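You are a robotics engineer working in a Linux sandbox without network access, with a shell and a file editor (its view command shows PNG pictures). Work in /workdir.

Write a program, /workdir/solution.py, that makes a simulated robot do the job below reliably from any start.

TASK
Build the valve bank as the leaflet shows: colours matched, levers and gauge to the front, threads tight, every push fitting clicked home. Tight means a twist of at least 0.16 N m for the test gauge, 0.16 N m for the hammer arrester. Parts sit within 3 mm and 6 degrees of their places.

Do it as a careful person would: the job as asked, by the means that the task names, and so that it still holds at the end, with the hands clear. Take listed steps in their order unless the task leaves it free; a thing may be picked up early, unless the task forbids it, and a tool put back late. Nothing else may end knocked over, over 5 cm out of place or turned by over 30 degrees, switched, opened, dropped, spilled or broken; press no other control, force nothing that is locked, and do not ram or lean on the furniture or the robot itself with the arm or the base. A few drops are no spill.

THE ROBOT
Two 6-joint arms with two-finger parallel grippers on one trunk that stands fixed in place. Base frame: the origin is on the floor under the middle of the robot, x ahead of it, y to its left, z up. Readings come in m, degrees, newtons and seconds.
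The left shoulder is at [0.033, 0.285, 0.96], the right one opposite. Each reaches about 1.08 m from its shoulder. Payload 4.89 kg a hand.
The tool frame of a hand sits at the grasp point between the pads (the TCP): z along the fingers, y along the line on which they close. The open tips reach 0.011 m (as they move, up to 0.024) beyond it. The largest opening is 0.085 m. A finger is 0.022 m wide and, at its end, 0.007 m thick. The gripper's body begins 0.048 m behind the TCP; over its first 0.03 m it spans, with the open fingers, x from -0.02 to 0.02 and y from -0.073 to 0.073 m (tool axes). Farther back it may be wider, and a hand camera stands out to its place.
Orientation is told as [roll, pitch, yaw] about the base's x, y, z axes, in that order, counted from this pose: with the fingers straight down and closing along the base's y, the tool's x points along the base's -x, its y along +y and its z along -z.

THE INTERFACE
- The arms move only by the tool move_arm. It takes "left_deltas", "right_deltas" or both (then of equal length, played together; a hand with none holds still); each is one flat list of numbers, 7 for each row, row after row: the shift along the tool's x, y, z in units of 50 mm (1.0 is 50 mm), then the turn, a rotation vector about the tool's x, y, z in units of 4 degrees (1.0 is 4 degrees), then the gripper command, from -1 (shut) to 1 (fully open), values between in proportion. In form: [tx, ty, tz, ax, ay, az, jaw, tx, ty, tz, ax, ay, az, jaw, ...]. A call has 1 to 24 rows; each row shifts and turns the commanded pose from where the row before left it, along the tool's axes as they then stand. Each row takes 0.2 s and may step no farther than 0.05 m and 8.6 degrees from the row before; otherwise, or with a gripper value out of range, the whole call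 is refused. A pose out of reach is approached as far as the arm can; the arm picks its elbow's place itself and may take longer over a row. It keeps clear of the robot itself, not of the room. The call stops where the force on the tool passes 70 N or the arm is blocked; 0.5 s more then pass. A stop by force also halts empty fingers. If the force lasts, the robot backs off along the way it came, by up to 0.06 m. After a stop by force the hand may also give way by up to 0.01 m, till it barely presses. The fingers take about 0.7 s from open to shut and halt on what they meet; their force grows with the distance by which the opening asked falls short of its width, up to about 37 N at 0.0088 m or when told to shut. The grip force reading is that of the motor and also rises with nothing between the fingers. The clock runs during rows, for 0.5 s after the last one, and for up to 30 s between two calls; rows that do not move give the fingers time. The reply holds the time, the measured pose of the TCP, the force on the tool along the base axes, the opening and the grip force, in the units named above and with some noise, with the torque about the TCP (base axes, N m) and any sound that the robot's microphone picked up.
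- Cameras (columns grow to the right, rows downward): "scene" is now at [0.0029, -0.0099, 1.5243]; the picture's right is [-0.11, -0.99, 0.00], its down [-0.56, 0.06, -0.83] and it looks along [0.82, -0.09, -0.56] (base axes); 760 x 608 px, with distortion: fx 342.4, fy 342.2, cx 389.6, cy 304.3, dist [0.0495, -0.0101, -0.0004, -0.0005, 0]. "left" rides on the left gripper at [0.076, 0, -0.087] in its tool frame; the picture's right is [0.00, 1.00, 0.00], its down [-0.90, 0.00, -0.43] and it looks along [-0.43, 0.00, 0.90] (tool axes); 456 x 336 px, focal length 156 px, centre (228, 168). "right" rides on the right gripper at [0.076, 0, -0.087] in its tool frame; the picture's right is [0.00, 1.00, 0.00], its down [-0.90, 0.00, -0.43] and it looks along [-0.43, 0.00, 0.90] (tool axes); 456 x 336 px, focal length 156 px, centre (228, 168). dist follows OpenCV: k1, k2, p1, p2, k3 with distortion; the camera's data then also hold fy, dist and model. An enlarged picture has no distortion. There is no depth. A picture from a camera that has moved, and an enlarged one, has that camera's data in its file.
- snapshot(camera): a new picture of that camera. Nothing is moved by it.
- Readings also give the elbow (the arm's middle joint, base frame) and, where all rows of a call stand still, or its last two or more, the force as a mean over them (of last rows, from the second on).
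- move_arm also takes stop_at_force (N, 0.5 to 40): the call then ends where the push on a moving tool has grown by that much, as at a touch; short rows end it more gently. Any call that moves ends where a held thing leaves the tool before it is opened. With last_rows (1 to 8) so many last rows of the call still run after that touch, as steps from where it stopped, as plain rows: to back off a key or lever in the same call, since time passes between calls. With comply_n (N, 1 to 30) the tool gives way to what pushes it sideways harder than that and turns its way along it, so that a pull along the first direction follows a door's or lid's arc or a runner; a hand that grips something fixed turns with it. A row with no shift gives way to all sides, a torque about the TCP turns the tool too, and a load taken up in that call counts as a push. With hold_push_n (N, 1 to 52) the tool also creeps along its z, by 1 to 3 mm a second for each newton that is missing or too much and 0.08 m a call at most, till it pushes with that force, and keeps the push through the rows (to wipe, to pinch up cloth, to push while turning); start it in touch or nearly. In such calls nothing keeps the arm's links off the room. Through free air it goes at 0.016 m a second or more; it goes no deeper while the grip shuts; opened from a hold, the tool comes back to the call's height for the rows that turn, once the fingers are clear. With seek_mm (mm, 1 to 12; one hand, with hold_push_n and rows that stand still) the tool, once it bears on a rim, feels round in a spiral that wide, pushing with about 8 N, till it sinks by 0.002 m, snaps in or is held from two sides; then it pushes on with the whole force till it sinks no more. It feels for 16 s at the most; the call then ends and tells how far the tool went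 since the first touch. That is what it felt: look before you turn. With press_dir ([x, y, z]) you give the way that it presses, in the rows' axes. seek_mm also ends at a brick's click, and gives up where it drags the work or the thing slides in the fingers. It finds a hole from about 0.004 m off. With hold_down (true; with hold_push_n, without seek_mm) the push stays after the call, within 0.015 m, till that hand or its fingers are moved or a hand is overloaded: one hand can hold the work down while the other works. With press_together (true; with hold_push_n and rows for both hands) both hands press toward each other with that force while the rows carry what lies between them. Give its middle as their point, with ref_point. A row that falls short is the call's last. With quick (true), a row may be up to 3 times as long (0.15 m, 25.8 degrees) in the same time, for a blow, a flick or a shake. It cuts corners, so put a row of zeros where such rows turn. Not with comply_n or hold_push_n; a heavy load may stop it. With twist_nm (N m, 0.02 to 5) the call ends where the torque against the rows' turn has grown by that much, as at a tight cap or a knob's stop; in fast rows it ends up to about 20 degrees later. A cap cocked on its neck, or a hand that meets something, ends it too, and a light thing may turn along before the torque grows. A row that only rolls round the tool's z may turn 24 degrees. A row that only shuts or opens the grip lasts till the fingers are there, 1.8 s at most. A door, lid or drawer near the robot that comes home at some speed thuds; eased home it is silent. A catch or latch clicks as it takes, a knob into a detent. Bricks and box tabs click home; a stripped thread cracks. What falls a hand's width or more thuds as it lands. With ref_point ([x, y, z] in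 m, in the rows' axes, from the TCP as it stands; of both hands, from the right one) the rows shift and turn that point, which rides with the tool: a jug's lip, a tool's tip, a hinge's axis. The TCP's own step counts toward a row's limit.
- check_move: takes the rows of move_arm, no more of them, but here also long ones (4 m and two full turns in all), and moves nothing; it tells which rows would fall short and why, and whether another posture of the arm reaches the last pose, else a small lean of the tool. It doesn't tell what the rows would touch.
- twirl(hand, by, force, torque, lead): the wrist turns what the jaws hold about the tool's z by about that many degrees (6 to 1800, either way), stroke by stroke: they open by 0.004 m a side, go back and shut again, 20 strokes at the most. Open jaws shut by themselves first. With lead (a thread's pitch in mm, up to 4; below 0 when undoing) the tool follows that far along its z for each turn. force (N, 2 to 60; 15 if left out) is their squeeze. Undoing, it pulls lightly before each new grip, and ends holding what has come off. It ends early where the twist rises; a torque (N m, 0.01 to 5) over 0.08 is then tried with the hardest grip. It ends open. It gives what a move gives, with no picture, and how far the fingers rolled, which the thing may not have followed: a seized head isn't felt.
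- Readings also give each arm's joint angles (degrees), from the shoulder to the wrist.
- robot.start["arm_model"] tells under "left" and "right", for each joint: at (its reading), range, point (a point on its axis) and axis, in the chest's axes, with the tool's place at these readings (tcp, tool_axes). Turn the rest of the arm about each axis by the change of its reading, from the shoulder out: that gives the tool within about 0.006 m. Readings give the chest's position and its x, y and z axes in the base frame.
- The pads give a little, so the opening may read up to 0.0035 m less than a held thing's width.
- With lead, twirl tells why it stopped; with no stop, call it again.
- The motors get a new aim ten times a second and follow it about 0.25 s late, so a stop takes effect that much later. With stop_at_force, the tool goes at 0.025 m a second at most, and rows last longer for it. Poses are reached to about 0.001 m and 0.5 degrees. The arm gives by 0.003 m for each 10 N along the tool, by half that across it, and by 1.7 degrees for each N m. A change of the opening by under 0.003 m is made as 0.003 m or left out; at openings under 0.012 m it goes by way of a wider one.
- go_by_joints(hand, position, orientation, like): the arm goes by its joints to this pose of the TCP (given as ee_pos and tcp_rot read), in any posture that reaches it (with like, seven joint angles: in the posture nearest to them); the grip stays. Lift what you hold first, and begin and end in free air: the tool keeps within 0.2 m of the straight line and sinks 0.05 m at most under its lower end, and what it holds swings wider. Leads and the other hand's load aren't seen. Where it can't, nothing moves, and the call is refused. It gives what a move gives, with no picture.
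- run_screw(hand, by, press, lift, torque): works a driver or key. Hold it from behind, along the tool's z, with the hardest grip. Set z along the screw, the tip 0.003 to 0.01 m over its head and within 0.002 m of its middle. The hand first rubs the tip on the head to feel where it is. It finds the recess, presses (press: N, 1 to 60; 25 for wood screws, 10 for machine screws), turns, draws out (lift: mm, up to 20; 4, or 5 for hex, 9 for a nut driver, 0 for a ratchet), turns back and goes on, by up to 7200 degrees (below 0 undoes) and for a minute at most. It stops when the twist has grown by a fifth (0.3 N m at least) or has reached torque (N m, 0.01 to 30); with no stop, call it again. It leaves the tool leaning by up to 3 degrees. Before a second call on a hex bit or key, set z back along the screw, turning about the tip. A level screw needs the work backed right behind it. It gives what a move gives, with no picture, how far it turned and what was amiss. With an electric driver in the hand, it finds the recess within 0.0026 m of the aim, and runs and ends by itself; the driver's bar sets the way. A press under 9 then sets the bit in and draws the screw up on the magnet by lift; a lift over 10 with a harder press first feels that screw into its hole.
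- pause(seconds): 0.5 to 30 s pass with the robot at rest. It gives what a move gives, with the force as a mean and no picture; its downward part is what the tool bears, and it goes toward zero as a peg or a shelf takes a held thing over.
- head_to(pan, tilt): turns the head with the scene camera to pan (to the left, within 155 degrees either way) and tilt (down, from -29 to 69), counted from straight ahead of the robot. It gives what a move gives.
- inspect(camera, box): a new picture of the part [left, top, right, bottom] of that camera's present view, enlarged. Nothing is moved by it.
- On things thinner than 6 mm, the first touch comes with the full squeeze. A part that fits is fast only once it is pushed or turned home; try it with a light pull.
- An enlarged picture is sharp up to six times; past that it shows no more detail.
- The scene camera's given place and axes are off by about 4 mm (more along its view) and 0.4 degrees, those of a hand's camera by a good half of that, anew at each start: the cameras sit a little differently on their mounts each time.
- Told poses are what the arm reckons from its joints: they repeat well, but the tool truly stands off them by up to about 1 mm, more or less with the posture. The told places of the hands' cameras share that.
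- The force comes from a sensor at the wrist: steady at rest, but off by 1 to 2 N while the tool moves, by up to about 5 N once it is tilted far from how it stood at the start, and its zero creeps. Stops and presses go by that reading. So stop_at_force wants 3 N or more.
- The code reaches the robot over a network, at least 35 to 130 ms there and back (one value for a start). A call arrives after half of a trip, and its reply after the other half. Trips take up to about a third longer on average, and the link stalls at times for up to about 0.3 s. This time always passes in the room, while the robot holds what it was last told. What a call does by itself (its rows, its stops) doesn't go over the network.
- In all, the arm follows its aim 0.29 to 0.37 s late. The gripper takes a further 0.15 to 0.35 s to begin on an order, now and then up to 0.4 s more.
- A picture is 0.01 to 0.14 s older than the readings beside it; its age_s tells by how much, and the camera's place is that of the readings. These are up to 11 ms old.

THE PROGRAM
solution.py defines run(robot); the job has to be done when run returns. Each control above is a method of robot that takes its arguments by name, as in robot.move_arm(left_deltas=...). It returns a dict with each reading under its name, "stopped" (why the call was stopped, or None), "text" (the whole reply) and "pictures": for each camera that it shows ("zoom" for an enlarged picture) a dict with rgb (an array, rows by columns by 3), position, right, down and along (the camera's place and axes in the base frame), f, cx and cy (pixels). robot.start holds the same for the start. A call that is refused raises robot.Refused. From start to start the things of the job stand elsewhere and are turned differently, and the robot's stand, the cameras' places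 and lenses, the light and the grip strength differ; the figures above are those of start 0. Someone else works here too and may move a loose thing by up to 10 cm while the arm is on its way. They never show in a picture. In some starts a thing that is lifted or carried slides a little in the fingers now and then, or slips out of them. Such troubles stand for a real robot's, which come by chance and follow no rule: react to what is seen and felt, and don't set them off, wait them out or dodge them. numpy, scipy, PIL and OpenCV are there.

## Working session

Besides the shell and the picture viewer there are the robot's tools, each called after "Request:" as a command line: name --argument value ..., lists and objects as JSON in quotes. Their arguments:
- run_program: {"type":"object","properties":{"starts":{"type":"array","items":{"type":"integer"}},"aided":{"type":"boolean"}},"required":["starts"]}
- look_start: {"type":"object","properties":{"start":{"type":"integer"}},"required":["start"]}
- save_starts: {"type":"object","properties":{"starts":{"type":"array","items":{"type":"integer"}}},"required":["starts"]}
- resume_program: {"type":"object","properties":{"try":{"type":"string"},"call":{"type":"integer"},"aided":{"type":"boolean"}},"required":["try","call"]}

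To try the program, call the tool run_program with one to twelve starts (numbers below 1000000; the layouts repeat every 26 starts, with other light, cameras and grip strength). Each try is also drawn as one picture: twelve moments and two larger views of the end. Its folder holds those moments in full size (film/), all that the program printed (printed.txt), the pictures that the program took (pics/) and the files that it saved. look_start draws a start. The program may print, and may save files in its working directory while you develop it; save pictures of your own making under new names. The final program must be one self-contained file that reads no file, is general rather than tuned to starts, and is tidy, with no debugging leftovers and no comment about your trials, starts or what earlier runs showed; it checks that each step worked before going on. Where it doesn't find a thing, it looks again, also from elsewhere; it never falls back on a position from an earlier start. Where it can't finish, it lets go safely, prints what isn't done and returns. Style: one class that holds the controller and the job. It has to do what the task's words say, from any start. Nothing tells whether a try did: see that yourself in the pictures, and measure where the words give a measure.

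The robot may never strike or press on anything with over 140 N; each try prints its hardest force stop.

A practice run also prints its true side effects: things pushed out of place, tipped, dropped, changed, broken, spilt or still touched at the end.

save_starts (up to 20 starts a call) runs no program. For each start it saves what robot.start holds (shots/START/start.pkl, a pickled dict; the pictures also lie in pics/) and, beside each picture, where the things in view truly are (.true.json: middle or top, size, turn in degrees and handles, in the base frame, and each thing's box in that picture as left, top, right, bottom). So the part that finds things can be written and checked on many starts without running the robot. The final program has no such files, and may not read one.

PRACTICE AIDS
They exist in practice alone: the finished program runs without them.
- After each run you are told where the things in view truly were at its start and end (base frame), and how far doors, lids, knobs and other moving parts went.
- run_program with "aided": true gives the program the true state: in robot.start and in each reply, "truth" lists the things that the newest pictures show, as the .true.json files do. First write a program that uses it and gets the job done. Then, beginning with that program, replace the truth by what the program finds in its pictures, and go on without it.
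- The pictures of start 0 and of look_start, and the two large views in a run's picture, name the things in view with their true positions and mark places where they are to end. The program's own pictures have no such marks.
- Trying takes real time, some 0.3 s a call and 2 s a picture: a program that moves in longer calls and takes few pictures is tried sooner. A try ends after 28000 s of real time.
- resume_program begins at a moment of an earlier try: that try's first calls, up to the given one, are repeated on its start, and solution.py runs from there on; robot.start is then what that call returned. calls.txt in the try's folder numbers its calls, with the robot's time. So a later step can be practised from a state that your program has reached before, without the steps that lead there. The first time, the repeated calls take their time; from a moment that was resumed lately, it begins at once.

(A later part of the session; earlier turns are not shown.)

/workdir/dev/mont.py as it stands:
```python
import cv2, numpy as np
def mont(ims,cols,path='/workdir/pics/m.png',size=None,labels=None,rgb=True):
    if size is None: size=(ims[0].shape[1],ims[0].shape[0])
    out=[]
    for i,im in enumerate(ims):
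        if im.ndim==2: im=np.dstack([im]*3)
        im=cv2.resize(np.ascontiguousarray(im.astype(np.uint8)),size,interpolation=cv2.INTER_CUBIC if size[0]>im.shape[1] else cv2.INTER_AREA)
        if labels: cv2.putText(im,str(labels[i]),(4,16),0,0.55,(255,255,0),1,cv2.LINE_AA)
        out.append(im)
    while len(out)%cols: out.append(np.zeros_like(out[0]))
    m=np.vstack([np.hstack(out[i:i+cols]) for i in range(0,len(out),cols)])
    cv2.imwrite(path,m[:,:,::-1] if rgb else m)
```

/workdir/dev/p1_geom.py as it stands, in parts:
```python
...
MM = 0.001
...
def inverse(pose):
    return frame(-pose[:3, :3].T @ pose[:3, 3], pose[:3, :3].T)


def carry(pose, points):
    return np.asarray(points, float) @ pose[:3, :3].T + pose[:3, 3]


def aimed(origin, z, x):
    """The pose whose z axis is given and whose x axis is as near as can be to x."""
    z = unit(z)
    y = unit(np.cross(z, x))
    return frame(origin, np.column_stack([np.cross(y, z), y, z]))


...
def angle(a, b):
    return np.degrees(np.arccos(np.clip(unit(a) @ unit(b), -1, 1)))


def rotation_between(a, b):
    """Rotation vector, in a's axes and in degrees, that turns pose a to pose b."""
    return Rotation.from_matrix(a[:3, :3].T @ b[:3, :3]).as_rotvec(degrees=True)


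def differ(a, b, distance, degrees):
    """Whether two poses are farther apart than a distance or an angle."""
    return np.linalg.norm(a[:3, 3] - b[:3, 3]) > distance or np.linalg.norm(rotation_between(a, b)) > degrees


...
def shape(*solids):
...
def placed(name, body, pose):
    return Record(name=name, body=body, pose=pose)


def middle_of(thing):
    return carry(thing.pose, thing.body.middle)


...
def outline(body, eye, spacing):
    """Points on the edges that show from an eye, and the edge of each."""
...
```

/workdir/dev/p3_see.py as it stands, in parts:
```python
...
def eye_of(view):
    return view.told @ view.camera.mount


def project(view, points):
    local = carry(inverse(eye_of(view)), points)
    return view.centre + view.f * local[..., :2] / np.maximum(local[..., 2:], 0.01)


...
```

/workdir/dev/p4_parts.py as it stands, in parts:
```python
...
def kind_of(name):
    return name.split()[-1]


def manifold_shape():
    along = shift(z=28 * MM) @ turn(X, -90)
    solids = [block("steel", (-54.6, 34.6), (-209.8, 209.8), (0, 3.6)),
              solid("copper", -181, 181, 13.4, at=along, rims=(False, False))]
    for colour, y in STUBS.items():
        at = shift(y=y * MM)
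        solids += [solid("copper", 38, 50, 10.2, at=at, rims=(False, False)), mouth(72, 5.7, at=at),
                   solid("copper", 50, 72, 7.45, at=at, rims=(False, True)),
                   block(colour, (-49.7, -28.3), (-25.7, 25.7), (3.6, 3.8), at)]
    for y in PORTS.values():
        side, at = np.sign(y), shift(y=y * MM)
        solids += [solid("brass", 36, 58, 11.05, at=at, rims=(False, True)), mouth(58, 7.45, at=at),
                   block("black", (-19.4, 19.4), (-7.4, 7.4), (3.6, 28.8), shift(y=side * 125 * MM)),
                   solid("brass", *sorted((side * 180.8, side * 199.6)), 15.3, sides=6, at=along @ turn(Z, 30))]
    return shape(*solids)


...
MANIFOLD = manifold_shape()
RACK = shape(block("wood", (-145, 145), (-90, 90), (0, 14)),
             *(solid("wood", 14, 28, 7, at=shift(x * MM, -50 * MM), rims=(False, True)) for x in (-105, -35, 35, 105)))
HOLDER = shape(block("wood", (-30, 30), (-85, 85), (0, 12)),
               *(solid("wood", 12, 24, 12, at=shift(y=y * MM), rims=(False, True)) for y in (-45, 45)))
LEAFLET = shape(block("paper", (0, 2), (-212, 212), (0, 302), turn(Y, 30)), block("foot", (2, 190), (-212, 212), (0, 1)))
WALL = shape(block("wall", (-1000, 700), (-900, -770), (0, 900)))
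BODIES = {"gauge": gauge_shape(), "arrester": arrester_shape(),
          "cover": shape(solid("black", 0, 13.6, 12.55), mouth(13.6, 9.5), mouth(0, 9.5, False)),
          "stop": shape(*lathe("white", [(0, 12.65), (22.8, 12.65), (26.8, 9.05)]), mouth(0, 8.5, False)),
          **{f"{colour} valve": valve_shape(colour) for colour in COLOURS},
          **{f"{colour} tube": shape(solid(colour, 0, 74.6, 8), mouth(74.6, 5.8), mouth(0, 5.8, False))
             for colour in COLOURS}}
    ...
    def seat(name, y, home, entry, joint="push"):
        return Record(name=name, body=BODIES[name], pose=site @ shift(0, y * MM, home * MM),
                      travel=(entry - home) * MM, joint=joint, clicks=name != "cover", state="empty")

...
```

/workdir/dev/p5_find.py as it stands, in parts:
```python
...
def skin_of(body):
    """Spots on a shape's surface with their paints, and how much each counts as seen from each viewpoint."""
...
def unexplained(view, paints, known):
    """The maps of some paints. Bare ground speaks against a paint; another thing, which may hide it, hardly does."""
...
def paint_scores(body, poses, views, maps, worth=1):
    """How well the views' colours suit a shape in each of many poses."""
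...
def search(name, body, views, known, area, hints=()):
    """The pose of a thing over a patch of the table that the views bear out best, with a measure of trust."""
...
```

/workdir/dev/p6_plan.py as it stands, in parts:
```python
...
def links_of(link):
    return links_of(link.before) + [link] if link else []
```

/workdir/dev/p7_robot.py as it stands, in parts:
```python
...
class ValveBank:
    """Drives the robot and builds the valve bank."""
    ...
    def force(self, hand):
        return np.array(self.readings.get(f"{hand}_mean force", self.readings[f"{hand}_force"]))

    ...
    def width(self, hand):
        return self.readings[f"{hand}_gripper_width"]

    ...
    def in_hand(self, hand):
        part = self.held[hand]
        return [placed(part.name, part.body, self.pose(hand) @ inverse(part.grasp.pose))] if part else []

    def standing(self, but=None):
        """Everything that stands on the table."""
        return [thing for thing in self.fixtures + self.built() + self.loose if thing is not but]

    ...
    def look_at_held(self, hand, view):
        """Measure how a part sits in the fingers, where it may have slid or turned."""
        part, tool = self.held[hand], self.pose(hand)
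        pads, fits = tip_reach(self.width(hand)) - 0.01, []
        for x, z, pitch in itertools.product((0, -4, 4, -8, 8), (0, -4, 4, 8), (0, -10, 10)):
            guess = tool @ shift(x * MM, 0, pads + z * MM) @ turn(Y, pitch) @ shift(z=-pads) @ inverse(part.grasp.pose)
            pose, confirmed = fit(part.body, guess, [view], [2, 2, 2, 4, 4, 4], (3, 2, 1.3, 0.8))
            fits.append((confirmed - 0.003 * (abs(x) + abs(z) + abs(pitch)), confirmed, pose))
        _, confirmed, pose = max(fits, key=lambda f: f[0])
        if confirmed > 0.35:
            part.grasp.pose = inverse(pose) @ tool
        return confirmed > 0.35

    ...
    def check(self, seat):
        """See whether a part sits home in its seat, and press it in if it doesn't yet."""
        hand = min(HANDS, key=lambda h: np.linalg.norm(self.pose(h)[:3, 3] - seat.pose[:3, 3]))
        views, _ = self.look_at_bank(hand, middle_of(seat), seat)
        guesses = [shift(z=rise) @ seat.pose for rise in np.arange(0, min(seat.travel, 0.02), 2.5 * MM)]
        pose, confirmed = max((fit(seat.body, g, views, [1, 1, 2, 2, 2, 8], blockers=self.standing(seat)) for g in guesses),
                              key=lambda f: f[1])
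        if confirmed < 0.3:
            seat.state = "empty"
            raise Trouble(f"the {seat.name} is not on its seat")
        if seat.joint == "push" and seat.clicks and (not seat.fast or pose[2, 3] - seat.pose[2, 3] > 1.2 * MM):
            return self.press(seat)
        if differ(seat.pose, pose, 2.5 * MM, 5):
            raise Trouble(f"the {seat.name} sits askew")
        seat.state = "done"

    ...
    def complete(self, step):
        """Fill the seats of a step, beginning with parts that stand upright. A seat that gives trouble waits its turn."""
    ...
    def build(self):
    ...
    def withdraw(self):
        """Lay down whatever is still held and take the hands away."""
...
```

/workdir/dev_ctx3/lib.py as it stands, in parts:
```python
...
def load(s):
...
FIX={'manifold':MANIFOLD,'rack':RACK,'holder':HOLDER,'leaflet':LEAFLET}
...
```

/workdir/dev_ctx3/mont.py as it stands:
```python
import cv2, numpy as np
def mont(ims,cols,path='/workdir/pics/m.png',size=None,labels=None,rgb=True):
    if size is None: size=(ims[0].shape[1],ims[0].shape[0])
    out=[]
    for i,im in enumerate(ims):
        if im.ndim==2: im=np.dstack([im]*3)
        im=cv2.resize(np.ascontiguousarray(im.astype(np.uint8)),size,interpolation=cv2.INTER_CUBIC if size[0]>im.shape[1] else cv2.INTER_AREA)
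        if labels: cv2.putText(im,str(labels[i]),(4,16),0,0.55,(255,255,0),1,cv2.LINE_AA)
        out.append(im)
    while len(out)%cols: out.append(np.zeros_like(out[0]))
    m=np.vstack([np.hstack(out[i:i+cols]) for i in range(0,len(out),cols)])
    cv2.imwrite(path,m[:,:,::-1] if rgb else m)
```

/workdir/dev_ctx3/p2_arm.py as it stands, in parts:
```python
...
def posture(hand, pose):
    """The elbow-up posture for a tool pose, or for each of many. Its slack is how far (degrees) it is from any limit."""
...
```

```bash
cd /workdir/dev && python3 - <<'EOF'
def sub(path, old, new, count=1):
    s=open(path).read(); assert s.count(old)>=1, (path, old); open(path,'w').write(s.replace(old,new,count))
sub('p4_parts.py','''def manifold_shape():''','''def unspun(name, pose, reference):
    """A part's pose. A round part, whose turn about its axis can't be seen, keeps that of the reference."""
    return pose if kind_of(name) in ("valve", "gauge") else aimed(pose[:3, 3], pose[:3, 2], reference[:3, 0])


def manifold_shape():''')
sub('p7_robot.py','''            part.grasp.pose = inverse(pose) @ tool
''','''            part.grasp.pose = inverse(unspun(part.name, pose, self.in_hand(hand)[0].pose)) @ tool
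''')
sub('p7_robot.py','differ(seat.pose, pose, 2.5 * MM, 5)','differ(seat.pose, unspun(seat.name, pose, seat.pose), 2.5 * MM, 5)')
EOF
cat > p8_dev.py <<'EOF'


# ================================================================ DEV ONLY
import os, pickle, time, traceback
np.set_printoptions(precision=2, suppress=True, linewidth=200)
RESUME = None
ONLY = None
LOG = open("log.txt", "w")
B = None


def log(*a):
    print(f"[{B.robot.n:4d} {B.readings['clock']:6.1f}]", "  " * DEPTH[0], *a, file=LOG, flush=True)


DEPTH = [0]


class Tap:
    def __init__(self, robot, n=0):
        self.r, self.n, self.start, self.Refused = robot, n, robot.start, robot.Refused

    def __getattr__(self, name):
        def f(**k):
            self.n += 1
            out = getattr(self.r, name)(**k)
            if out.get("stopped") or out.get("heard"):
                log("!!", str(out.get("stopped"))[:110], "| heard", out.get("heard"))
            return out
        return f


def brief(x):
    if isinstance(x, np.ndarray) and x.shape == (4, 4):
        return f"@{np.round(x[:3, 3] * 1000, 1).tolist()} z{np.round(x[:3, 2], 2).tolist()}"
    if isinstance(x, np.ndarray):
        return str(np.round(x, 3).tolist())
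    if isinstance(x, Record):
        if hasattr(x, "name"):
            return x.name + (f"@{np.round(middle_of(x) * 1000).astype(int).tolist()}t{angle(x.pose[:3, 2], Z):.0f}" if hasattr(x, "pose") else "") + (f" tr{x.trust:.2f}" if hasattr(x, "trust") else "")
        if hasattr(x, "hand"):
            return f"<{x.hand} w{x.grasp.width * 1000:.0f} c{x.cost:.1f}" + (f" lean{angle(x.tool[:3, 2], -Z):.0f} roll{posture(x.hand, x.tool).roll:.0f} op{getattr(x, 'opening', 0) * 1000:.0f}" if hasattr(x, "tool") else "") + ">"
        return "R"
    if isinstance(x, list):
        return "[" + ", ".join(map(brief, x)) + "]"
    return str(x)[:40]


def err(a, b):
    return f"d{(b[:3, 3] - a[:3, 3]) * 1000} r{a[:3, :3] @ rotation_between(a, b)}"


def traced(name):
    f = getattr(ValveBank, name)

    def g(self, *a, **k):
        log(name, *map(brief, a))
        DEPTH[0] += 1
        try:
            return f(self, *a, **k)
        except Trouble as t:
            if not hasattr(t, "told"):
                t.told = log("TROUBLE", t)
            raise
        finally:
            DEPTH[0] -= 1
    setattr(ValveBank, name, g)


for _n in ("examine find_missing pick hand_over put_aside move_aside fetch mount press check screw_in push_in").split():
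    traced(_n)


def hook(name):
    def deco(g):
        if hasattr(ValveBank, name):
            f = getattr(ValveBank, name)
            setattr(ValveBank, name, lambda *a, **k: g(f, *a, **k))
        else:
            f = globals()[name]
            globals()[name] = lambda *a, **k: g(f, *a, **k)
    return deco


@hook("make_view")
def _(f, picture, camera):
    v = f(picture, camera)
    v.rgb, v.n = picture["rgb"], B.robot.n
    return v


def slim(v):
    return Record(**{k: x for k, x in vars(v).items() if k not in ("tone", "paints", "colour", "camera", "rgb", "blind")},
                  png=cv2.imencode(".png", v.rgb)[1], blindpng=cv2.imencode(".png", v.blind)[1], mount=v.camera.mount, grey=v.camera.grey)


def dump(tag, views, things, **more):
    os.makedirs("dbg", exist_ok=True)
    ims = []
    for v in views:
        im = v.rgb.copy()
        im[v.blind > 0] = im[v.blind > 0] * 0.8 + [0, 0, 40]
        for t in things:
            pts = outline(t.body, carry(inverse(t.pose), eye_of(v)[:3, 3]), 2 * MM)[0]
            for u in project(v, carry(t.pose, pts)):
                if np.abs(u).max() < 5000:
                    cv2.circle(im, tuple(np.round(u * 16).astype(int)), 10, (0, 255, 255), -1, cv2.LINE_AA, 4)
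        ims.append(im if len(views) == 1 else cv2.resize(im, (456, 336), interpolation=cv2.INTER_AREA))
    cv2.imwrite(f"dbg/{B.robot.n:04d}_{tag}.jpg", np.hstack(ims)[:, :, ::-1])
    pickle.dump(dict(views=[slim(v) for v in views], things=[(t.name, t.pose) for t in things], known=[(t.name, t.pose) for t in B.standing()], **more),
                open(f"dbg/{B.robot.n:04d}_{tag}.pkl", "wb"))


@hook("find_parts")
def _(f, names, views, known, area, hints=(), **k):
    t = time.process_time()
    out = f(names, views, known, area, hints, **k)
    log(f"found ({time.process_time() - t:.0f}s of {len(names)})", brief(out))
    dump("find", views, out, names=names, area=area, hints=[(h.name, h.pose) for h in hints])
    return out


@hook("plan_chain")
def _(f, starts, seat, *a):
    t = time.process_time()
    out = f(starts, seat, *a)
    log(f"plan ({time.process_time() - t:.0f}s)", brief(links_of(out)))
    return out


LASTFIT = []


@hook("fit")
def _(f, body, pose, views, *a, **k):
    out = f(body, pose, views, *a, **k)
    LASTFIT.append((body, pose, views, out))
    del LASTFIT[:-100]
    return out


def tell_fit(tag, name, ref=None, count=1):
    body, pose, views, out = max(LASTFIT[-count:], key=lambda x: x[3][1])
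    log(tag, f"{out[1]:.2f}", err(pose if ref is None else ref, out[0]))
    dump(tag, views, [placed(name, body, out[0])], start=pose)


@hook("look_at_held")
def _(f, self, hand, view):
    before = self.in_hand(hand)[0]
    LASTFIT.clear()
    grasp = self.held[hand].grasp.pose
    ok = f(self, hand, view)
    after = self.in_hand(hand)[0]
    T = inverse(self.pose(hand))
    log("held", f"{max(x[3][1] for x in LASTFIT):.2f}", "tool axes:", err(T @ before.pose, T @ after.pose), "w", self.width(hand))
    dump("held", [view], [after], tool=self.pose(hand), grasp=grasp, width=self.width(hand))
    return ok


@hook("register")
def _(f, view, things, blockers):
    out = f(view, things, blockers)
    log("register", out[:3, 3] * 1000)
    return out


@hook("take")
def _(f, self, hand, part, grasp, goal):
    tell_fit("pre", part.name)
    f(self, hand, part, grasp, goal)
    log("took", err(goal, self.pose(hand)), "w", self.width(hand), "g", self.readings[f"{hand}_finger_force"], "F", self.force(hand))


@hook("settle")
def _(f, self, hand, goal, reach=0.02):
    n = self.robot.n
    if reach != 0.02:
        tell_fit("hover", self.held[hand].name)
    f(self, hand, goal, reach)
    log("settled", self.robot.n - n, err(goal, self.pose(hand)))


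HOME = [None]


@hook("push_in")
def _(f, self, hand, home, rest, limit):
    HOME[0] = hand, home, rest
    log("push", err(home, self.pose(hand)), "F", self.force(hand) - rest)
    try:
        f(self, hand, home, rest, limit)
    finally:
        HOME[0] = None


@hook("screw_in")
def _(f, self, hand, seat, home):
    HOME[0] = hand, home, 0
    log("screw", err(home, self.pose(hand)))
    try:
        f(self, hand, seat, home)
    finally:
        HOME[0] = None


@hook("play")
def _(f, self, paths, **k):
    out = f(self, paths, **k)
    if HOME[0]:
        hand, home, rest = HOME[0]
        log(" ", err(home, self.pose(hand)), "F", self.force(hand) - rest, "M", self.readings[f"{hand}_moment"], "w", self.width(hand))
    return out


@hook("check")
def _(f, self, seat):
    SEAT[0] = seat
    try:
        return f(self, seat)
    finally:
        tell_check()


SEAT = [None]


def tell_check():
    if SEAT[0] is not None and LASTFIT:
        seat, SEAT[0] = SEAT[0], None
        n = sum(x[0] is seat.body and x[2] is LASTFIT[-1][2] for x in LASTFIT)
        if n:
            tell_fit("check", seat.name, seat.pose, n)


@hook("press")
def _(f, self, seat):
    tell_check()
    return f(self, seat)


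KEEP = "opening held cameras site steps fixtures loose last_seen shifted".split()


@hook("advance")
def _(f, self, seat):
    os.makedirs("st", exist_ok=True)
    state = {k: getattr(self, k) for k in KEEP if hasattr(self, k)}
    state["cameras"] = {n: Record(**{**vars(c), "wide": {**c.wide, "rgb": np.zeros(c.wide["rgb"].shape[:2] + (0,))}}) for n, c in self.cameras.items()}
    state["readings"] = {k: v for k, v in self.readings.items() if k != "pictures"}

    class P(pickle.Pickler):
        def persistent_id(self, o):
            return NAMES.get(id(o))
    P(open(f"st/{self.robot.n:04d}.pkl", "wb")).dump(state)
    if ONLY and kind_of(seat.name) == ONLY:
        raise KeyboardInterrupt
    return f(self, seat)


SHAPES = {**BODIES, "manifold": MANIFOLD, "rack": RACK, "holder": HOLDER, "leaflet": LEAFLET, "wall": WALL}
NAMES = {id(b): n for n, b in SHAPES.items()}


def load_state(path):
    class U(pickle.Unpickler):
        def persistent_load(self, n):
            return SHAPES[n]
    return U(open(path, "rb")).load()


def run(robot):
    global B
    t0 = time.time()
    try:
        if RESUME:
            B = ValveBank.__new__(ValveBank)
            B.__dict__.update(load_state(RESUME))
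            B.robot, B.snapped = Tap(robot, int(RESUME[-8:-4])), False
            B.readings = {**B.readings, **robot.start}
            if "EXPERIMENT" in globals():
                return EXPERIMENT(B)
            for step in B.steps:
                B.complete(step)
            B.withdraw()
        else:
            B = ValveBank(Tap(robot))
            B.build()
    except KeyboardInterrupt:
        pass
    except Exception:
        print(traceback.format_exc()[-1500:])
    print(f"calls {B.robot.n} clock {B.readings['clock']} real {time.time() - t0:.0f}")
EOF
cat > build.sh <<'EOF'
#!/bin/bash
# usage: build.sh [final] ["extra python line" ...]
cd /workdir/dev
if [ "$1" = final ]; then cat p1_geom.py p2_arm.py p3_see.py p4_parts.py p5_find.py p6_plan.py p7_robot.py > ../solution.py
else cat p1_geom.py p2_arm.py p3_see.py p4_parts.py p5_find.py p6_plan.py p7_robot.py p8_dev.py > ../solution.py; for l in "$@"; do echo "$l" >> ../solution.py; done; fi
python3 -m py_compile ../solution.py && wc -l ../solution.py
EOF
chmod +x build.sh; ./build.sh 'ONLY="tube"'; python3 -m pyflakes ../solution.py 2>&1 | head
```

```text
1951 ../solution.py
python3.13: No module named pyflakes
```

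```bash
cd /workdir/dev && ./build.sh
```

```text
1950 ../solution.py
```

Request:
run_program --starts '[0]'

```text
start 0: the program ran to its end; ended at 2023 s after 837 calls; force stops 0; side effects: mf gauge on the floor; picture: runs/020_start0/film.png
truly, at the start (base frame, m): collet cover middle [0.951, -0.226, 0.747], turned 158.0 degrees; collet cover middle [0.825, -0.53, 0.747], turned -129.0 degrees; collet cover middle [0.72, -0.158, 0.747], turned -2.0 degrees; collet cover middle [0.962, -0.3, 0.747], turned 127.0 degrees; red handled valve middle [0.799, 0.338, 0.766], turned 131.0 degrees; red line tube middle [0.758, 0.422, 0.791], turned -92.0 degrees; end stop middle [0.755, -0.288, 0.753], turned -24.0 degrees; blue handled valve middle [0.68, 0.324, 0.782], turned -92.0 degrees; blue line tube middle [0.898, 0.418, 0.791], turned -92.0 degrees; end stop middle [0.657, -0.342, 0.753], turned -104.0 degrees; green handled valve middle [0.89, 0.318, 0.782], turned -92.0 degrees; green line tube middle [0.688, 0.424, 0.791], turned -92.0 degrees; end stop middle [0.703, -0.077, 0.753], turned 7.0 degrees; yellow handled valve middle [0.75, 0.322, 0.782], turned -92.0 degrees; yellow line tube middle [0.828, 0.42, 0.791], turned -92.0 degrees; end stop middle [0.751, -0.219, 0.753], turned -35.0 degrees
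truly, at the end (base frame, m): collet cover middle [0.951, -0.226, 0.747], turned 158.0 degrees; collet cover middle [0.825, -0.53, 0.747], turned -129.0 degrees; collet cover middle [0.72, -0.158, 0.747], turned -2.0 degrees; collet cover middle [0.962, -0.3, 0.747], turned 127.0 degrees; red handled valve middle [0.799, 0.338, 0.766], turned 131.0 degrees; red line tube middle [0.758, 0.422, 0.791], turned -92.0 degrees; end stop middle [0.755, -0.288, 0.753], turned -24.0 degrees; blue handled valve middle [0.68, 0.324, 0.782], turned -92.0 degrees; blue line tube middle [0.898, 0.418, 0.791], turned -92.0 degrees; end stop middle [0.657, -0.342, 0.753], turned -104.0 degrees; green handled valve middle [0.89, 0.318, 0.782], turned -92.0 degrees; green line tube middle [0.688, 0.424, 0.791], turned -92.0 degrees; end stop middle [0.703, -0.077, 0.753], turned 7.0 degrees; yellow handled valve middle [0.75, 0.322, 0.782], turned -92.0 degrees; yellow line tube middle [0.828, 0.42, 0.791], turned -92.0 degrees; end stop middle [0.751, -0.219, 0.753], turned -35.0 degrees
Trying again, as the gauge landed on the rim of its seat.
Trying again, as the gauge landed on the rim of its seat.
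Trying again, as the gauge landed on the rim of its seat.
Trying again, as the gauge was not found.
Trying again, as the gauge was not found.
Trying again, as the gauge was not found.
Trying again, as the gauge was not found.
Trying again, as the gauge was not found.
Trying again, as the gauge is no longer where it was.
Trying again, as the gauge was not found.
Trying again, as the gauge is no longer where it was.
Trying again, as the gauge was not found.
Trying again, as the gauge is no longer where it was.
Trying again, as the fingers did not shut properly on the gauge.
Trying again, as the gauge was not found.
Trying again, as the gauge was not found.
Trying again, as the gauge is no longer where it was.
Trying again, as the gauge is no longer where it was.
Trying again, as the gauge was not found.
Trying again, as the gauge is no longer where it was.
Trying again, as the gauge was not found.
Trying again, as the fingers did not shut properly on the gauge.
Giving up, as the gauge could not be fitted.
Not done: gauge, arrester, red valve, blue valve, green valve, yellow valve, red tube, blue tube, green tube, yellow tube, cover, cover, cover, cover, stop, stop, stop, stop.
calls 837 clock 2022.7 real 2158
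```

```bash
cd /workdir/runs/020_start0 && head -90 log.txt | cut -c1-260
```

```text
[  17   22.2]  found (8s of 18) [cover@[720, -158, 747]t0 tr1.56, blue valve@[681, 325, 782]t0 tr1.54, cover@[824, -529, 747]t0 tr1.53, cover@[962, -300, 747]t0 tr1.52, cover@[951, -226, 747]t0 tr1.51, stop@[657, -342, 753]t0 tr1.44, yellow valve@[750, 323, 78
[  17   22.2]  fetch gauge@[820, 152, 823]t0
[  17   22.2]    examine [0.85, -0.301, 0.75]
[  22   47.9]      found (2s of 1) [gauge@[840, -299, 759]t87 tr1.00]
[  22   47.9]    plan (0s) [<right w50 c1.2>, <left w20 c10.4>]
[  22   47.9]    pick <right w50 c0.5 lean24 roll4 op68> gauge@[840, -299, 759]t87 tr1.00
[  24   54.1]      pre 0.56 d[-0.18 -0.26 -0.33] r[-0.28 -0.24 -0.09]
[  28   58.9]      settled 4 d[-0.86 -0.2  -0.89] r[ 0.07 -0.   -0.32]
[  31   64.2]      took d[-0.4   0.02  0.94] r[ 0.07 -0.    0.08] w 0.0485 g 36.9 F [-1.88 -1.55  0.73]
[  32   65.9]  plan (0s) [<right w50 c0.0>, <left w20 c9.3>]
[  32   65.9]  hand_over <left w20 c9.3>
[  35   72.7]    held 0.58 tool axes: d[-2.07  1.83  2.28] r[-2.16 -2.34  1.14] w 0.0485
[  38   79.8]    pre 0.64 d[1.95 1.82 3.72] r[-0.82 -2.24 -1.92]
[  42   84.6]    settled 4 d[-0.   -0.54  0.01] r[ 0.42 -0.32  0.01]
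[  45   89.2]    took d[-0.1   0.05 -0.39] r[-0.06 -0.21  0.02] w 0.0218 g 36.9 F [0.25 0.09 1.93]
[  47   92.2]  plan (0s) [<left w20 c0.2>]
[  47   92.2]  mount <left w20 c0.2 lean0 roll100 op38> gauge@[820, 152, 823]t0
[  52  107.4]    held 0.94 tool axes: d[ 2.57 -0.96 -6.12] r[0.78 0.89 0.78] w 0.0218
[  52  107.4]    register [-0.2  -0.21 -0.11]
[  52  107.4]    register [-0.08 -0.08 -0.11]
[  52  107.4]  plan (0s) [<left w20 c0.3>]
[  52  107.4]  mount <left w20 c0.3 lean1 roll101 op38> gauge@[820, 152, 823]t0
[  55  110.1]    held 0.94 tool axes: d[-0.07  1.    0.03] r[-0.79 -0.18 -0.01] w 0.0218
[  55  110.1]    register [-0.24 -0.07 -0.01]
[  55  110.1]    register [-0.08 -0.08 -0.12]
[  55  110.1]    hover 0.23 d[-0.14  0.06 -0.13] r[0.02 0.12 0.09]
[  59  115.5]    settled 4 d[ 0.16 -2.35  0.86] r[-0.59 -0.29 -0.05]
[  60  115.5]    !! stopped in row 3 (left hand): the force on the tool changed by as much as was asked; the commanded pose now li | heard None
[  61  117.9]    TROUBLE the gauge landed on the rim of its seat
[  61  117.9]  plan (0s) [<left w20 c0.3>]
[  61  117.9]  mount <left w20 c0.3 lean1 roll101 op38> gauge@[820, 152, 823]t0
[  64  120.1]    held 0.92 tool axes: d[-3.1  -0.74 -7.  ] r[ 0.39 -2.03  0.25] w 0.0218
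[  64  120.1]    register [-0.16 -0.22 -0.02]
[  64  120.1]    register [-0.09 -0.08 -0.11]
[  64  120.1]  plan (0s) [<left w20 c0.3>]
[  64  120.1]  mount <left w20 c0.3 lean1 roll100 op38> gauge@[820, 152, 823]t0
[  67  122.8]    held 0.93 tool axes: d[ 2.82 -0.72 -5.43] r[0.29 0.13 0.29] w 0.0218
[  67  122.8]    register [-0.23 -0.1  -0.04]
[  67  122.8]    register [-0.03 -0.07 -0.16]
[  67  122.8]  plan (0s) [<left w20 c0.3>]
[  67  122.8]  mount <left w20 c0.3 lean1 roll100 op38> gauge@[820, 152, 823]t0
[  70  125.4]    held 0.91 tool axes: d[ 0.44  0.2  -0.96] r[-0.14  0.15  0.04] w 0.0218
[  70  125.4]    register [-0.4  -0.27  0.07]
[  70  125.4]    register [-0.04 -0.07 -0.16]
[  70  125.4]    hover 0.27 d[ 0.07  0.14 -0.14] r[ 0.12  0.02 -0.21]
[  74  131.1]    settled 4 d[ 0.48 -2.08  2.47] r[-0.41  0.07 -0.24]
[  75  131.1]    !! stopped in row 3 (left hand): the force on the tool changed by as much as was asked; the commanded pose now li | heard None
[  76  133.4]    TROUBLE the gauge landed on the rim of its seat
[  76  133.4]  plan (0s) [<left w20 c0.3>]
[  76  133.4]  mount <left w20 c0.3 lean1 roll101 op38> gauge@[820, 152, 823]t0
[  79  135.6]    held 0.95 tool axes: d[-2.26 -0.71 -2.11] r[ 0.54 -1.22 -0.34] w 0.0218
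[  79  135.6]    register [-0.38 -0.11  0.1 ]
[  79  135.6]    register [-0.03 -0.07 -0.16]
[  79  135.6]    hover 0.54 d[ 0.04  0.32 -0.66] r[-0.02 -0.26  0.39]
[  83  141.0]    settled 4 d[ 0.05  0.34 -0.1 ] r[ 0.2  -0.   -0.03]
[  84  141.0]    !! stopped in row 3 (left hand): the force on the tool changed by as much as was asked; the commanded pose now li | heard None
[  85  143.4]    TROUBLE the gauge landed on the rim of its seat
[  85  143.4]  plan (0s) [<left w20 c0.3>]
[  85  143.4]  mount <left w20 c0.3 lean3 roll100 op38> gauge@[820, 152, 823]t0
[  88  145.6]    held 0.94 tool axes: d[ 3.26 -0.87 -5.63] r[0.25 0.09 0.84] w 0.0218
[  88  145.6]    register [-0.23 -0.09 -0.1 ]
[  88  145.6]    register [-0.01 -0.07 -0.18]
[  88  145.6]  plan (0s) [<left w20 c0.3>]
[  88  145.6]  mount <left w20 c0.3 lean3 roll100 op38> gauge@[820, 152, 823]t0
[  91  148.2]    held 0.93 tool axes: d[-8.86  0.9  -0.2 ] r[ -0.62 -10.16  -0.79] w 0.0218
[  91  148.2]    register [-0.18 -0.13 -0.1 ]
[  91  148.2]    register [ 0.   -0.06 -0.19]
[  91  148.2]  plan (0s) []
[  91  148.2]  put_aside left
[  93  154.2]    !! stopped in row 4 (left hand): the force on the tool changed by as much as was asked; the commanded pose now li | heard None
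[  94  157.3]    !! None | heard thud, thud
[  95  159.3]    !! None | heard thud
[  95  160.7]  fetch gauge@[820, 152, 823]t0
[  95  160.7]    examine [0.698, -0.009, 0.782]
[ 100  174.9]      found (3s of 2) [stop@[703, -77, 753]t0 tr0.99]
[ 100  174.9]    find_missing
[ 107  183.6]      found (1s of 1) []
[ 107  183.6]      examine [0.72, -0.01, 0.76] 0.115
[ 111  195.2]        found (2s of 2) [stop@[703, -77, 753]t1 tr1.15]
[ 111  195.2]      examine [0.72, 0.157, 0.76] 0.115
[ 116  210.6]        found (2s of 1) []
[ 116  210.6]      examine [0.72, -0.176, 0.76] 0.115
[ 121  225.0]        found (4s of 4) [cover@[720, -158, 746]t0 tr1.44, stop@[751, -219, 753]t1 tr1.10, stop@[703, -76, 753]t1 tr1.08]
[ 121  225.0]      examine [0.88, -0.01, 0.76] 0.115
[ 125  236.0]        found (4s of 2) [arrester@[888, -124, 753]t90 tr0.96]
[ 125  236.0]      examine [0.88, 0.157, 0.76] 0.115
[ 130  253.6]        found (2s of 1) []
[ 130  253.6]      examine [0.88, -0.177, 0.76] 0.115
[ 135  269.3]        found (4s of 3) [cover@[950, -226, 746]t0 tr1.39, arrester@[888, -124, 752]t91 tr1.23]
[ 135  269.3]      examine [0.72, 0.324, 0.76] 0.115
```

```bash
cd /workdir/runs/020_start0 && ls dbg | grep jpg | head -22 | tr '\n' ' '; cat > /workdir/dev/sheet.py <<'EOF'
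import sys,glob,cv2,numpy as np
# usage: sheet.py rundir cols pattern...
d,cols=sys.argv[1],int(sys.argv[2]); tiles=[]
for p in sys.argv[3:]:
    for f in sorted(glob.glob(f'/workdir/runs/{d}/dbg/{p}*.jpg')):
        im=cv2.imread(f)
        if im.shape[0]!=336: im=cv2.resize(im,(456*max(1,round(im.shape[1]/im.shape[0]*336/456)),336),interpolation=cv2.INTER_AREA)
        for i in range(0,im.shape[1],456):
            t=im[:,i:i+456].copy(); cv2.putText(t,f.split('/')[-3][4:]+' '+f.split('/')[-1][:-4],(4,16),0,0.55,(0,255,255),1,cv2.LINE_AA); tiles.append(t)
while len(tiles)%cols: tiles.append(np.zeros_like(tiles[0]))
cv2.imwrite('/workdir/pics/m.png',np.vstack([np.hstack(tiles[i:i+cols]) for i in range(0,len(tiles),cols)]))
EOF
python3 /workdir/dev/sheet.py 020_start0 3 0022 0024 0035 0038 0052 0055
```

```text
0017_find.jpg 0022_find.jpg 0024_pre.jpg 0035_held.jpg 0038_pre.jpg 0052_held.jpg 0055_held.jpg 0055_hover.jpg 0064_held.jpg 0067_held.jpg 0070_held.jpg 0070_hover.jpg 0079_held.jpg 0079_hover.jpg 0088_held.jpg 0091_held.jpg 0100_find.jpg 0107_find.jpg 0111_find.jpg 0116_find.jpg 0121_find.jpg 0125_find.jpg 
```

View /workdir/pics/m.png

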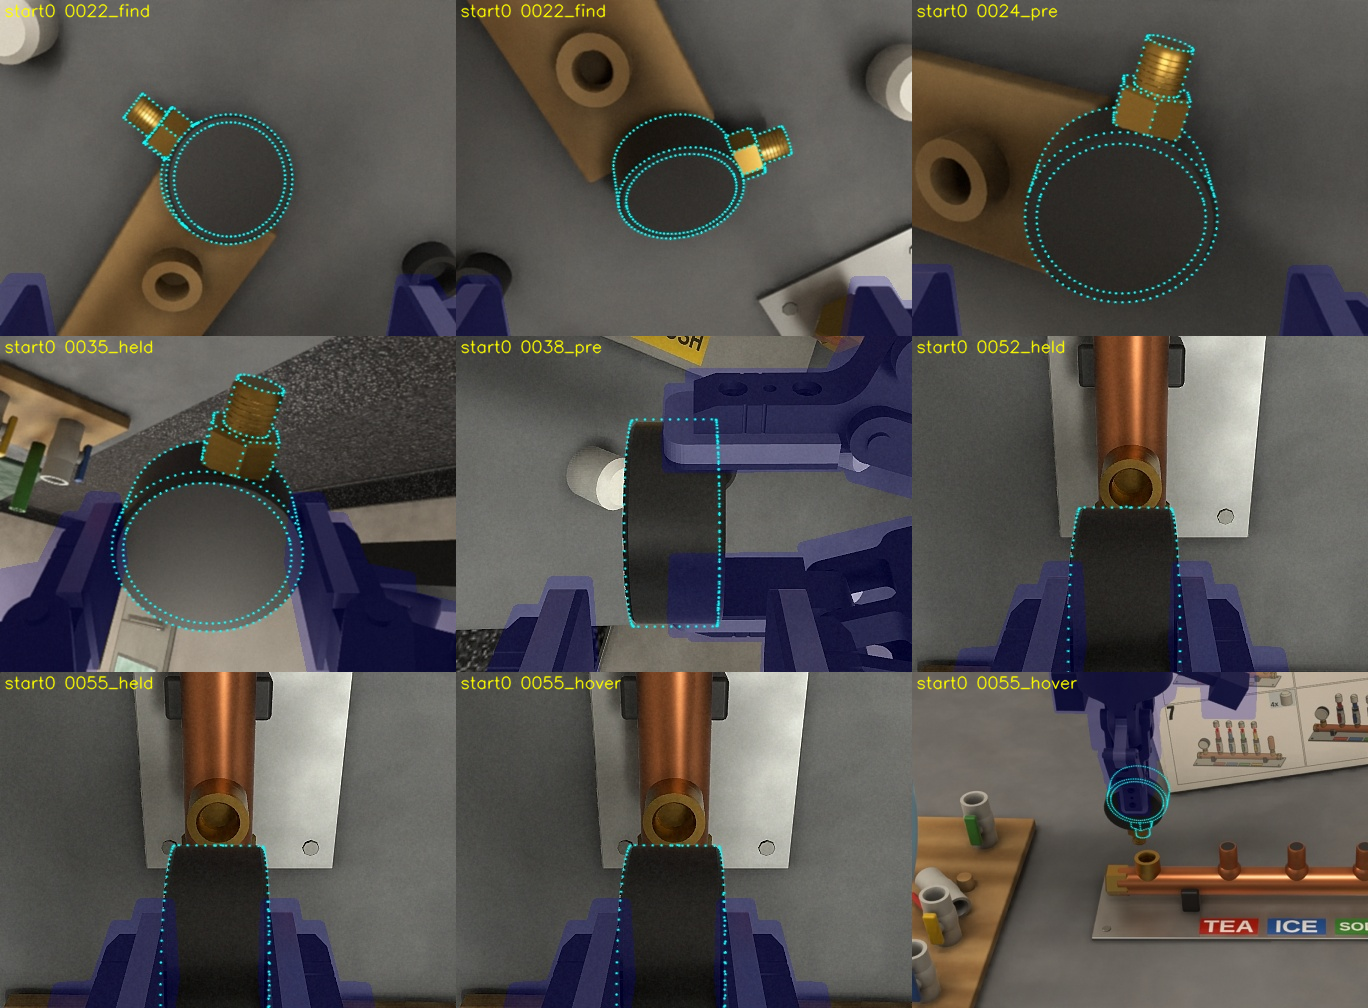

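```bash
cd /workdir/dev && cat >> lib.py <<'EOF'
SHAPES={**BODIES,**FIX,'wall':WALL}
def undump(path):
    import glob
    path=glob.glob(f'/workdir/runs/{path}*.pkl')[0] if not path.endswith('.pkl') else path
    d=pickle.load(open(path,'rb'))
    for v in d['views']:
        v.rgb=cv2.imdecode(v.png,1); v.blind=cv2.imdecode(v.blindpng,0); v.camera=Record(mount=v.mount,grey=v.grey); v.paints={}
        v.tone=np.log(cv2.GaussianBlur(v.rgb.astype(np.float32),(0,0),0.8)+10)
    for k in ('things','known','hints'):
        if k in d: d[k]=[placed(n,SHAPES[n],p) for n,p in d[k]]
    return Record(**d)
EOF
cat > u1.py <<'EOF'
from lib import *
import lib
D=undump('020_start0/dbg/0022_find')
f0=lib.fit
def f(body,pose,views,*a):
    o=f0(body,pose,views,*a); skin=skin_of(body); maps=[unexplained(v,skin.paints,D.known) for v in views]
    print('start',carry(pose,body.middle),'x',pose[:3,0].round(2),'->',carry(o[0],body.middle),o[0][:3,0].round(2),'%.2f'%o[1],paint_scores(body,o[0][None],views,maps).round(2)); return o
lib.fit=f
print(lib.search('gauge',BODIES['gauge'],D.views,D.known,D.area,[h.pose for h in D.hints]).trust)
print([ (v.grey, v.tone[200,230]) for v in D.views])
EOF
python3 u1.py
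./build.sh 'RESUME="/workdir/runs/020_start0/st/0047.pkl"' 'def EXPERIMENT(B):
    h="left"
    B.travel(h, frame((0.80,0.15,0.93),DOWN)@turn(Z,-90))
    def raw(rows,**k):
        B.call("move_arm",left_deltas=[float(x) for r in rows for x in [*np.array(r[:3])/50,*np.array(r[3:])/4,-1]],**k)
    O=[0]*6
    raw([O]*5); P0=B.pose(h); C=np.eye(4)
    def step(d,still=1):
        nonlocal C
        raw([d]+[O]*still); C=C@nudge([*np.array(d[:3])*MM,*np.radians(d[3:])])
        M=inverse(P0)@B.pose(h)
        print(d,still,"cmd",C[:3,3]/MM,"meas",M[:3,3]/MM,"err",(M[:3,3]-C[:3,3])/MM,rotation_between(C,M))
    for ax in (0,1,2):
        for a in (0.3,0.3,0.3,0.3,0,-0.3,-0.3,-0.3,-0.3,-0.3,1,-1,2,0,-2,0):
            d=[0]*6; d[ax]=a; step(d)
    for a in (30,0,0,-30,0,0):
        step([0,0,a,0,0,0])
'
```

```text
start [ 0.8503 -0.3013  0.75  ] x [0. 0. 1.] -> [ 0.8503 -0.3016  0.7496] [0.01 0.   1.  ] 0.16 [0.59]
start [ 0.8503 -0.3013  0.75  ] x [0. 0. 1.] -> [ 0.8486 -0.3026  0.7477] [0.14 0.04 0.99] 0.19 [0.63]
start [ 0.8411 -0.2995  0.753 ] x [0.06 0.05 1.  ] -> [ 0.8407 -0.2995  0.757 ] [0.04 0.26 0.97] 0.49 [0.8]
start [ 0.8411 -0.2995  0.753 ] x [0.06 0.05 1.  ] -> [ 0.8405 -0.2995  0.7583] [0.03 0.36 0.93] 0.57 [0.74]
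start [ 0.8415 -0.3     0.7575] x [-0.11 -0.3   0.95] -> [ 0.8409 -0.2999  0.7584] [-0.15 -0.31  0.94] 0.39 [0.82]
start [ 0.8415 -0.3     0.7575] x [-0.11 -0.3   0.95] -> [ 0.8408 -0.3     0.758 ] [-0.15 -0.28  0.95] 0.40 [0.81]
start [ 0.84   -0.2978  0.7619] x [ 0.03 -0.6  -0.8 ] -> [ 0.8406 -0.2988  0.76  ] [ 0.   -0.49 -0.87] 0.29 [0.73]
start [ 0.84   -0.2978  0.7619] x [ 0.03 -0.6  -0.8 ] -> [ 0.8404 -0.2995  0.7591] [-0.02 -0.41 -0.91] 0.65 [0.7]
start [ 0.8412 -0.2988  0.753 ] x [ 0.02  0.12 -0.99] -> [ 0.8406 -0.2997  0.7549] [ 0.03 -0.01 -1.  ] 0.23 [0.67]
start [ 0.8412 -0.2988  0.753 ] x [ 0.02  0.12 -0.99] -> [ 0.8407 -0.2994  0.7581] [ 0.04 -0.2  -0.98] 0.37 [0.65]
start [ 0.842  -0.2998  0.7544] x [ 0.11 -0.2  -0.97] -> [ 0.8415 -0.2996  0.7561] [ 0.13 -0.24 -0.96] 0.33 [0.66]
start [ 0.842  -0.2998  0.7544] x [ 0.11 -0.2  -0.97] -> [ 0.8404 -0.2995  0.7591] [-0.02 -0.4  -0.91] 0.65 [0.7]
start [ 0.8412 -0.2983  0.7573] x [-0.02 -0.34 -0.94] -> [ 0.8404 -0.2994  0.759 ] [-0.02 -0.4  -0.92] 0.62 [0.7]
start [ 0.8412 -0.2983  0.7573] x [-0.02 -0.34 -0.94] -> [ 0.8404 -0.2995  0.7591] [-0.02 -0.4  -0.91] 0.65 [0.7]
start [ 0.8414 -0.2966  0.764 ] x [-0.02  0.77  0.64] -> [ 0.8411 -0.2961  0.7633] [-0.06  0.78  0.62] 0.28 [0.74]
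start [ 0.8414 -0.2966  0.764 ] x [-0.02  0.77  0.64] -> [ 0.8408 -0.2969  0.7628] [-0.    0.83  0.56] 0.26 [0.75]
start [ 0.8408 -0.2975  0.7636] x [0.11 0.99 0.05] -> [ 0.8409 -0.2982  0.7623] [0.11 0.99 0.06] 0.28 [0.76]
start [ 0.8408 -0.2975  0.7636] x [0.11 0.99 0.05] -> [ 0.8408 -0.299   0.7617] [0.14 0.98 0.13] 0.34 [0.69]
start [ 0.8417 -0.2979  0.763 ] x [0.1  0.99 0.12] -> [ 0.841  -0.2983  0.7628] [0.1  0.99 0.11] 0.31 [0.73]
start [ 0.8417 -0.2979  0.763 ] x [0.1  0.99 0.12] -> [ 0.8407 -0.2991  0.7619] [0.15 0.98 0.14] 0.34 [0.68]
start [ 0.8408 -0.297   0.763 ] x [-0.02  0.99  0.16] -> [ 0.8409 -0.2972  0.7628] [0.01 0.99 0.14] 0.22 [0.69]
start [ 0.8408 -0.297   0.763 ] x [-0.02  0.99  0.16] -> [ 0.8409 -0.2983  0.7622] [0.1  0.98 0.16] 0.33 [0.69]
start [ 0.8412 -0.2978  0.763 ] x [-0.29 -0.58  0.76] -> [ 0.8407 -0.2993  0.7605] [-0.21 -0.53  0.83] 0.39 [0.76]
start [ 0.8412 -0.2978  0.763 ] x [-0.29 -0.58  0.76] -> [ 0.8406 -0.2998  0.7597] [-0.2  -0.43  0.88] 0.41 [0.78]
start [ 0.8413 -0.2982  0.7645] x [-0.09 -0.98 -0.17] -> [ 0.8409 -0.2984  0.7632] [-0.11 -0.98 -0.17] 0.28 [0.72]
start [ 0.8413 -0.2982  0.7645] x [-0.09 -0.98 -0.17] -> [ 0.8408 -0.2983  0.7618] [-0.12 -0.97 -0.2 ] 0.32 [0.73]
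start [ 0.8403 -0.2978  0.7616] x [-0.07 -1.    0.01] -> [ 0.8409 -0.2982  0.7612] [-0.09 -1.   -0.02] 0.24 [0.67]
start [ 0.8403 -0.2978  0.7616] x [-0.07 -1.    0.01] -> [ 0.8409 -0.2982  0.762 ] [-0.1  -0.98 -0.15] 0.32 [0.68]
start [ 0.8396 -0.2977  0.7629] x [-0.13 -0.99  0.01] -> [ 0.8408 -0.2983  0.7623] [-0.11 -0.99 -0.05] 0.28 [0.66]
start [ 0.8396 -0.2977  0.7629] x [-0.13 -0.99  0.01] -> [ 0.8408 -0.2986  0.7619] [-0.12 -0.98 -0.14] 0.31 [0.67]
start [ 0.8417 -0.2963  0.7623] x [-0.1   0.83  0.56] -> [ 0.8417 -0.2968  0.7601] [-0.05  0.85  0.53] 0.23 [0.75]
start [ 0.8417 -0.2963  0.7623] x [-0.1   0.83  0.56] -> [ 0.8411 -0.2971  0.7616] [0.   0.85 0.53] 0.28 [0.77]
start [ 0.8409 -0.2992  0.763 ] x [ 0.08 -0.82 -0.57] -> [ 0.841 -0.299  0.761] [ 0.07 -0.75 -0.66] 0.21 [0.68]
start [ 0.8409 -0.2992  0.763 ] x [ 0.08 -0.82 -0.57] -> [ 0.8405 -0.2995  0.7599] [ 0.01 -0.45 -0.89] 0.46 [0.67]
start [ 0.841  -0.2948  0.7675] x [-0.42 -0.49  0.76] -> [ 0.8413 -0.2953  0.7678] [-0.42 -0.5   0.75] 0.16 [0.68]
start [ 0.841  -0.2948  0.7675] x [-0.42 -0.49  0.76] -> [ 0.8411 -0.3001  0.7581] [-0.26 -0.32  0.91] 0.38 [0.77]
start [ 0.8387 -0.2982  0.7761] x [-0.45 -0.87  0.2 ] -> [ 0.8388 -0.2979  0.7771] [-0.41 -0.89  0.19] 0.16 [0.4]
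start [ 0.8387 -0.2982  0.7761] x [-0.45 -0.87  0.2 ] -> [ 0.8394 -0.2983  0.7788] [-0.35 -0.91  0.22] 0.14 [0.44]
0.9970929643044113
[(array([4.7237, 4.6962, 4.6584], dtype=float32), array([4.198 , 4.1623, 4.1055], dtype=float32)), (array([4.7237, 4.6962, 4.6584], dtype=float32), array([4.111 , 4.065 , 3.9953], dtype=float32))]
1969 ../solution.py
```

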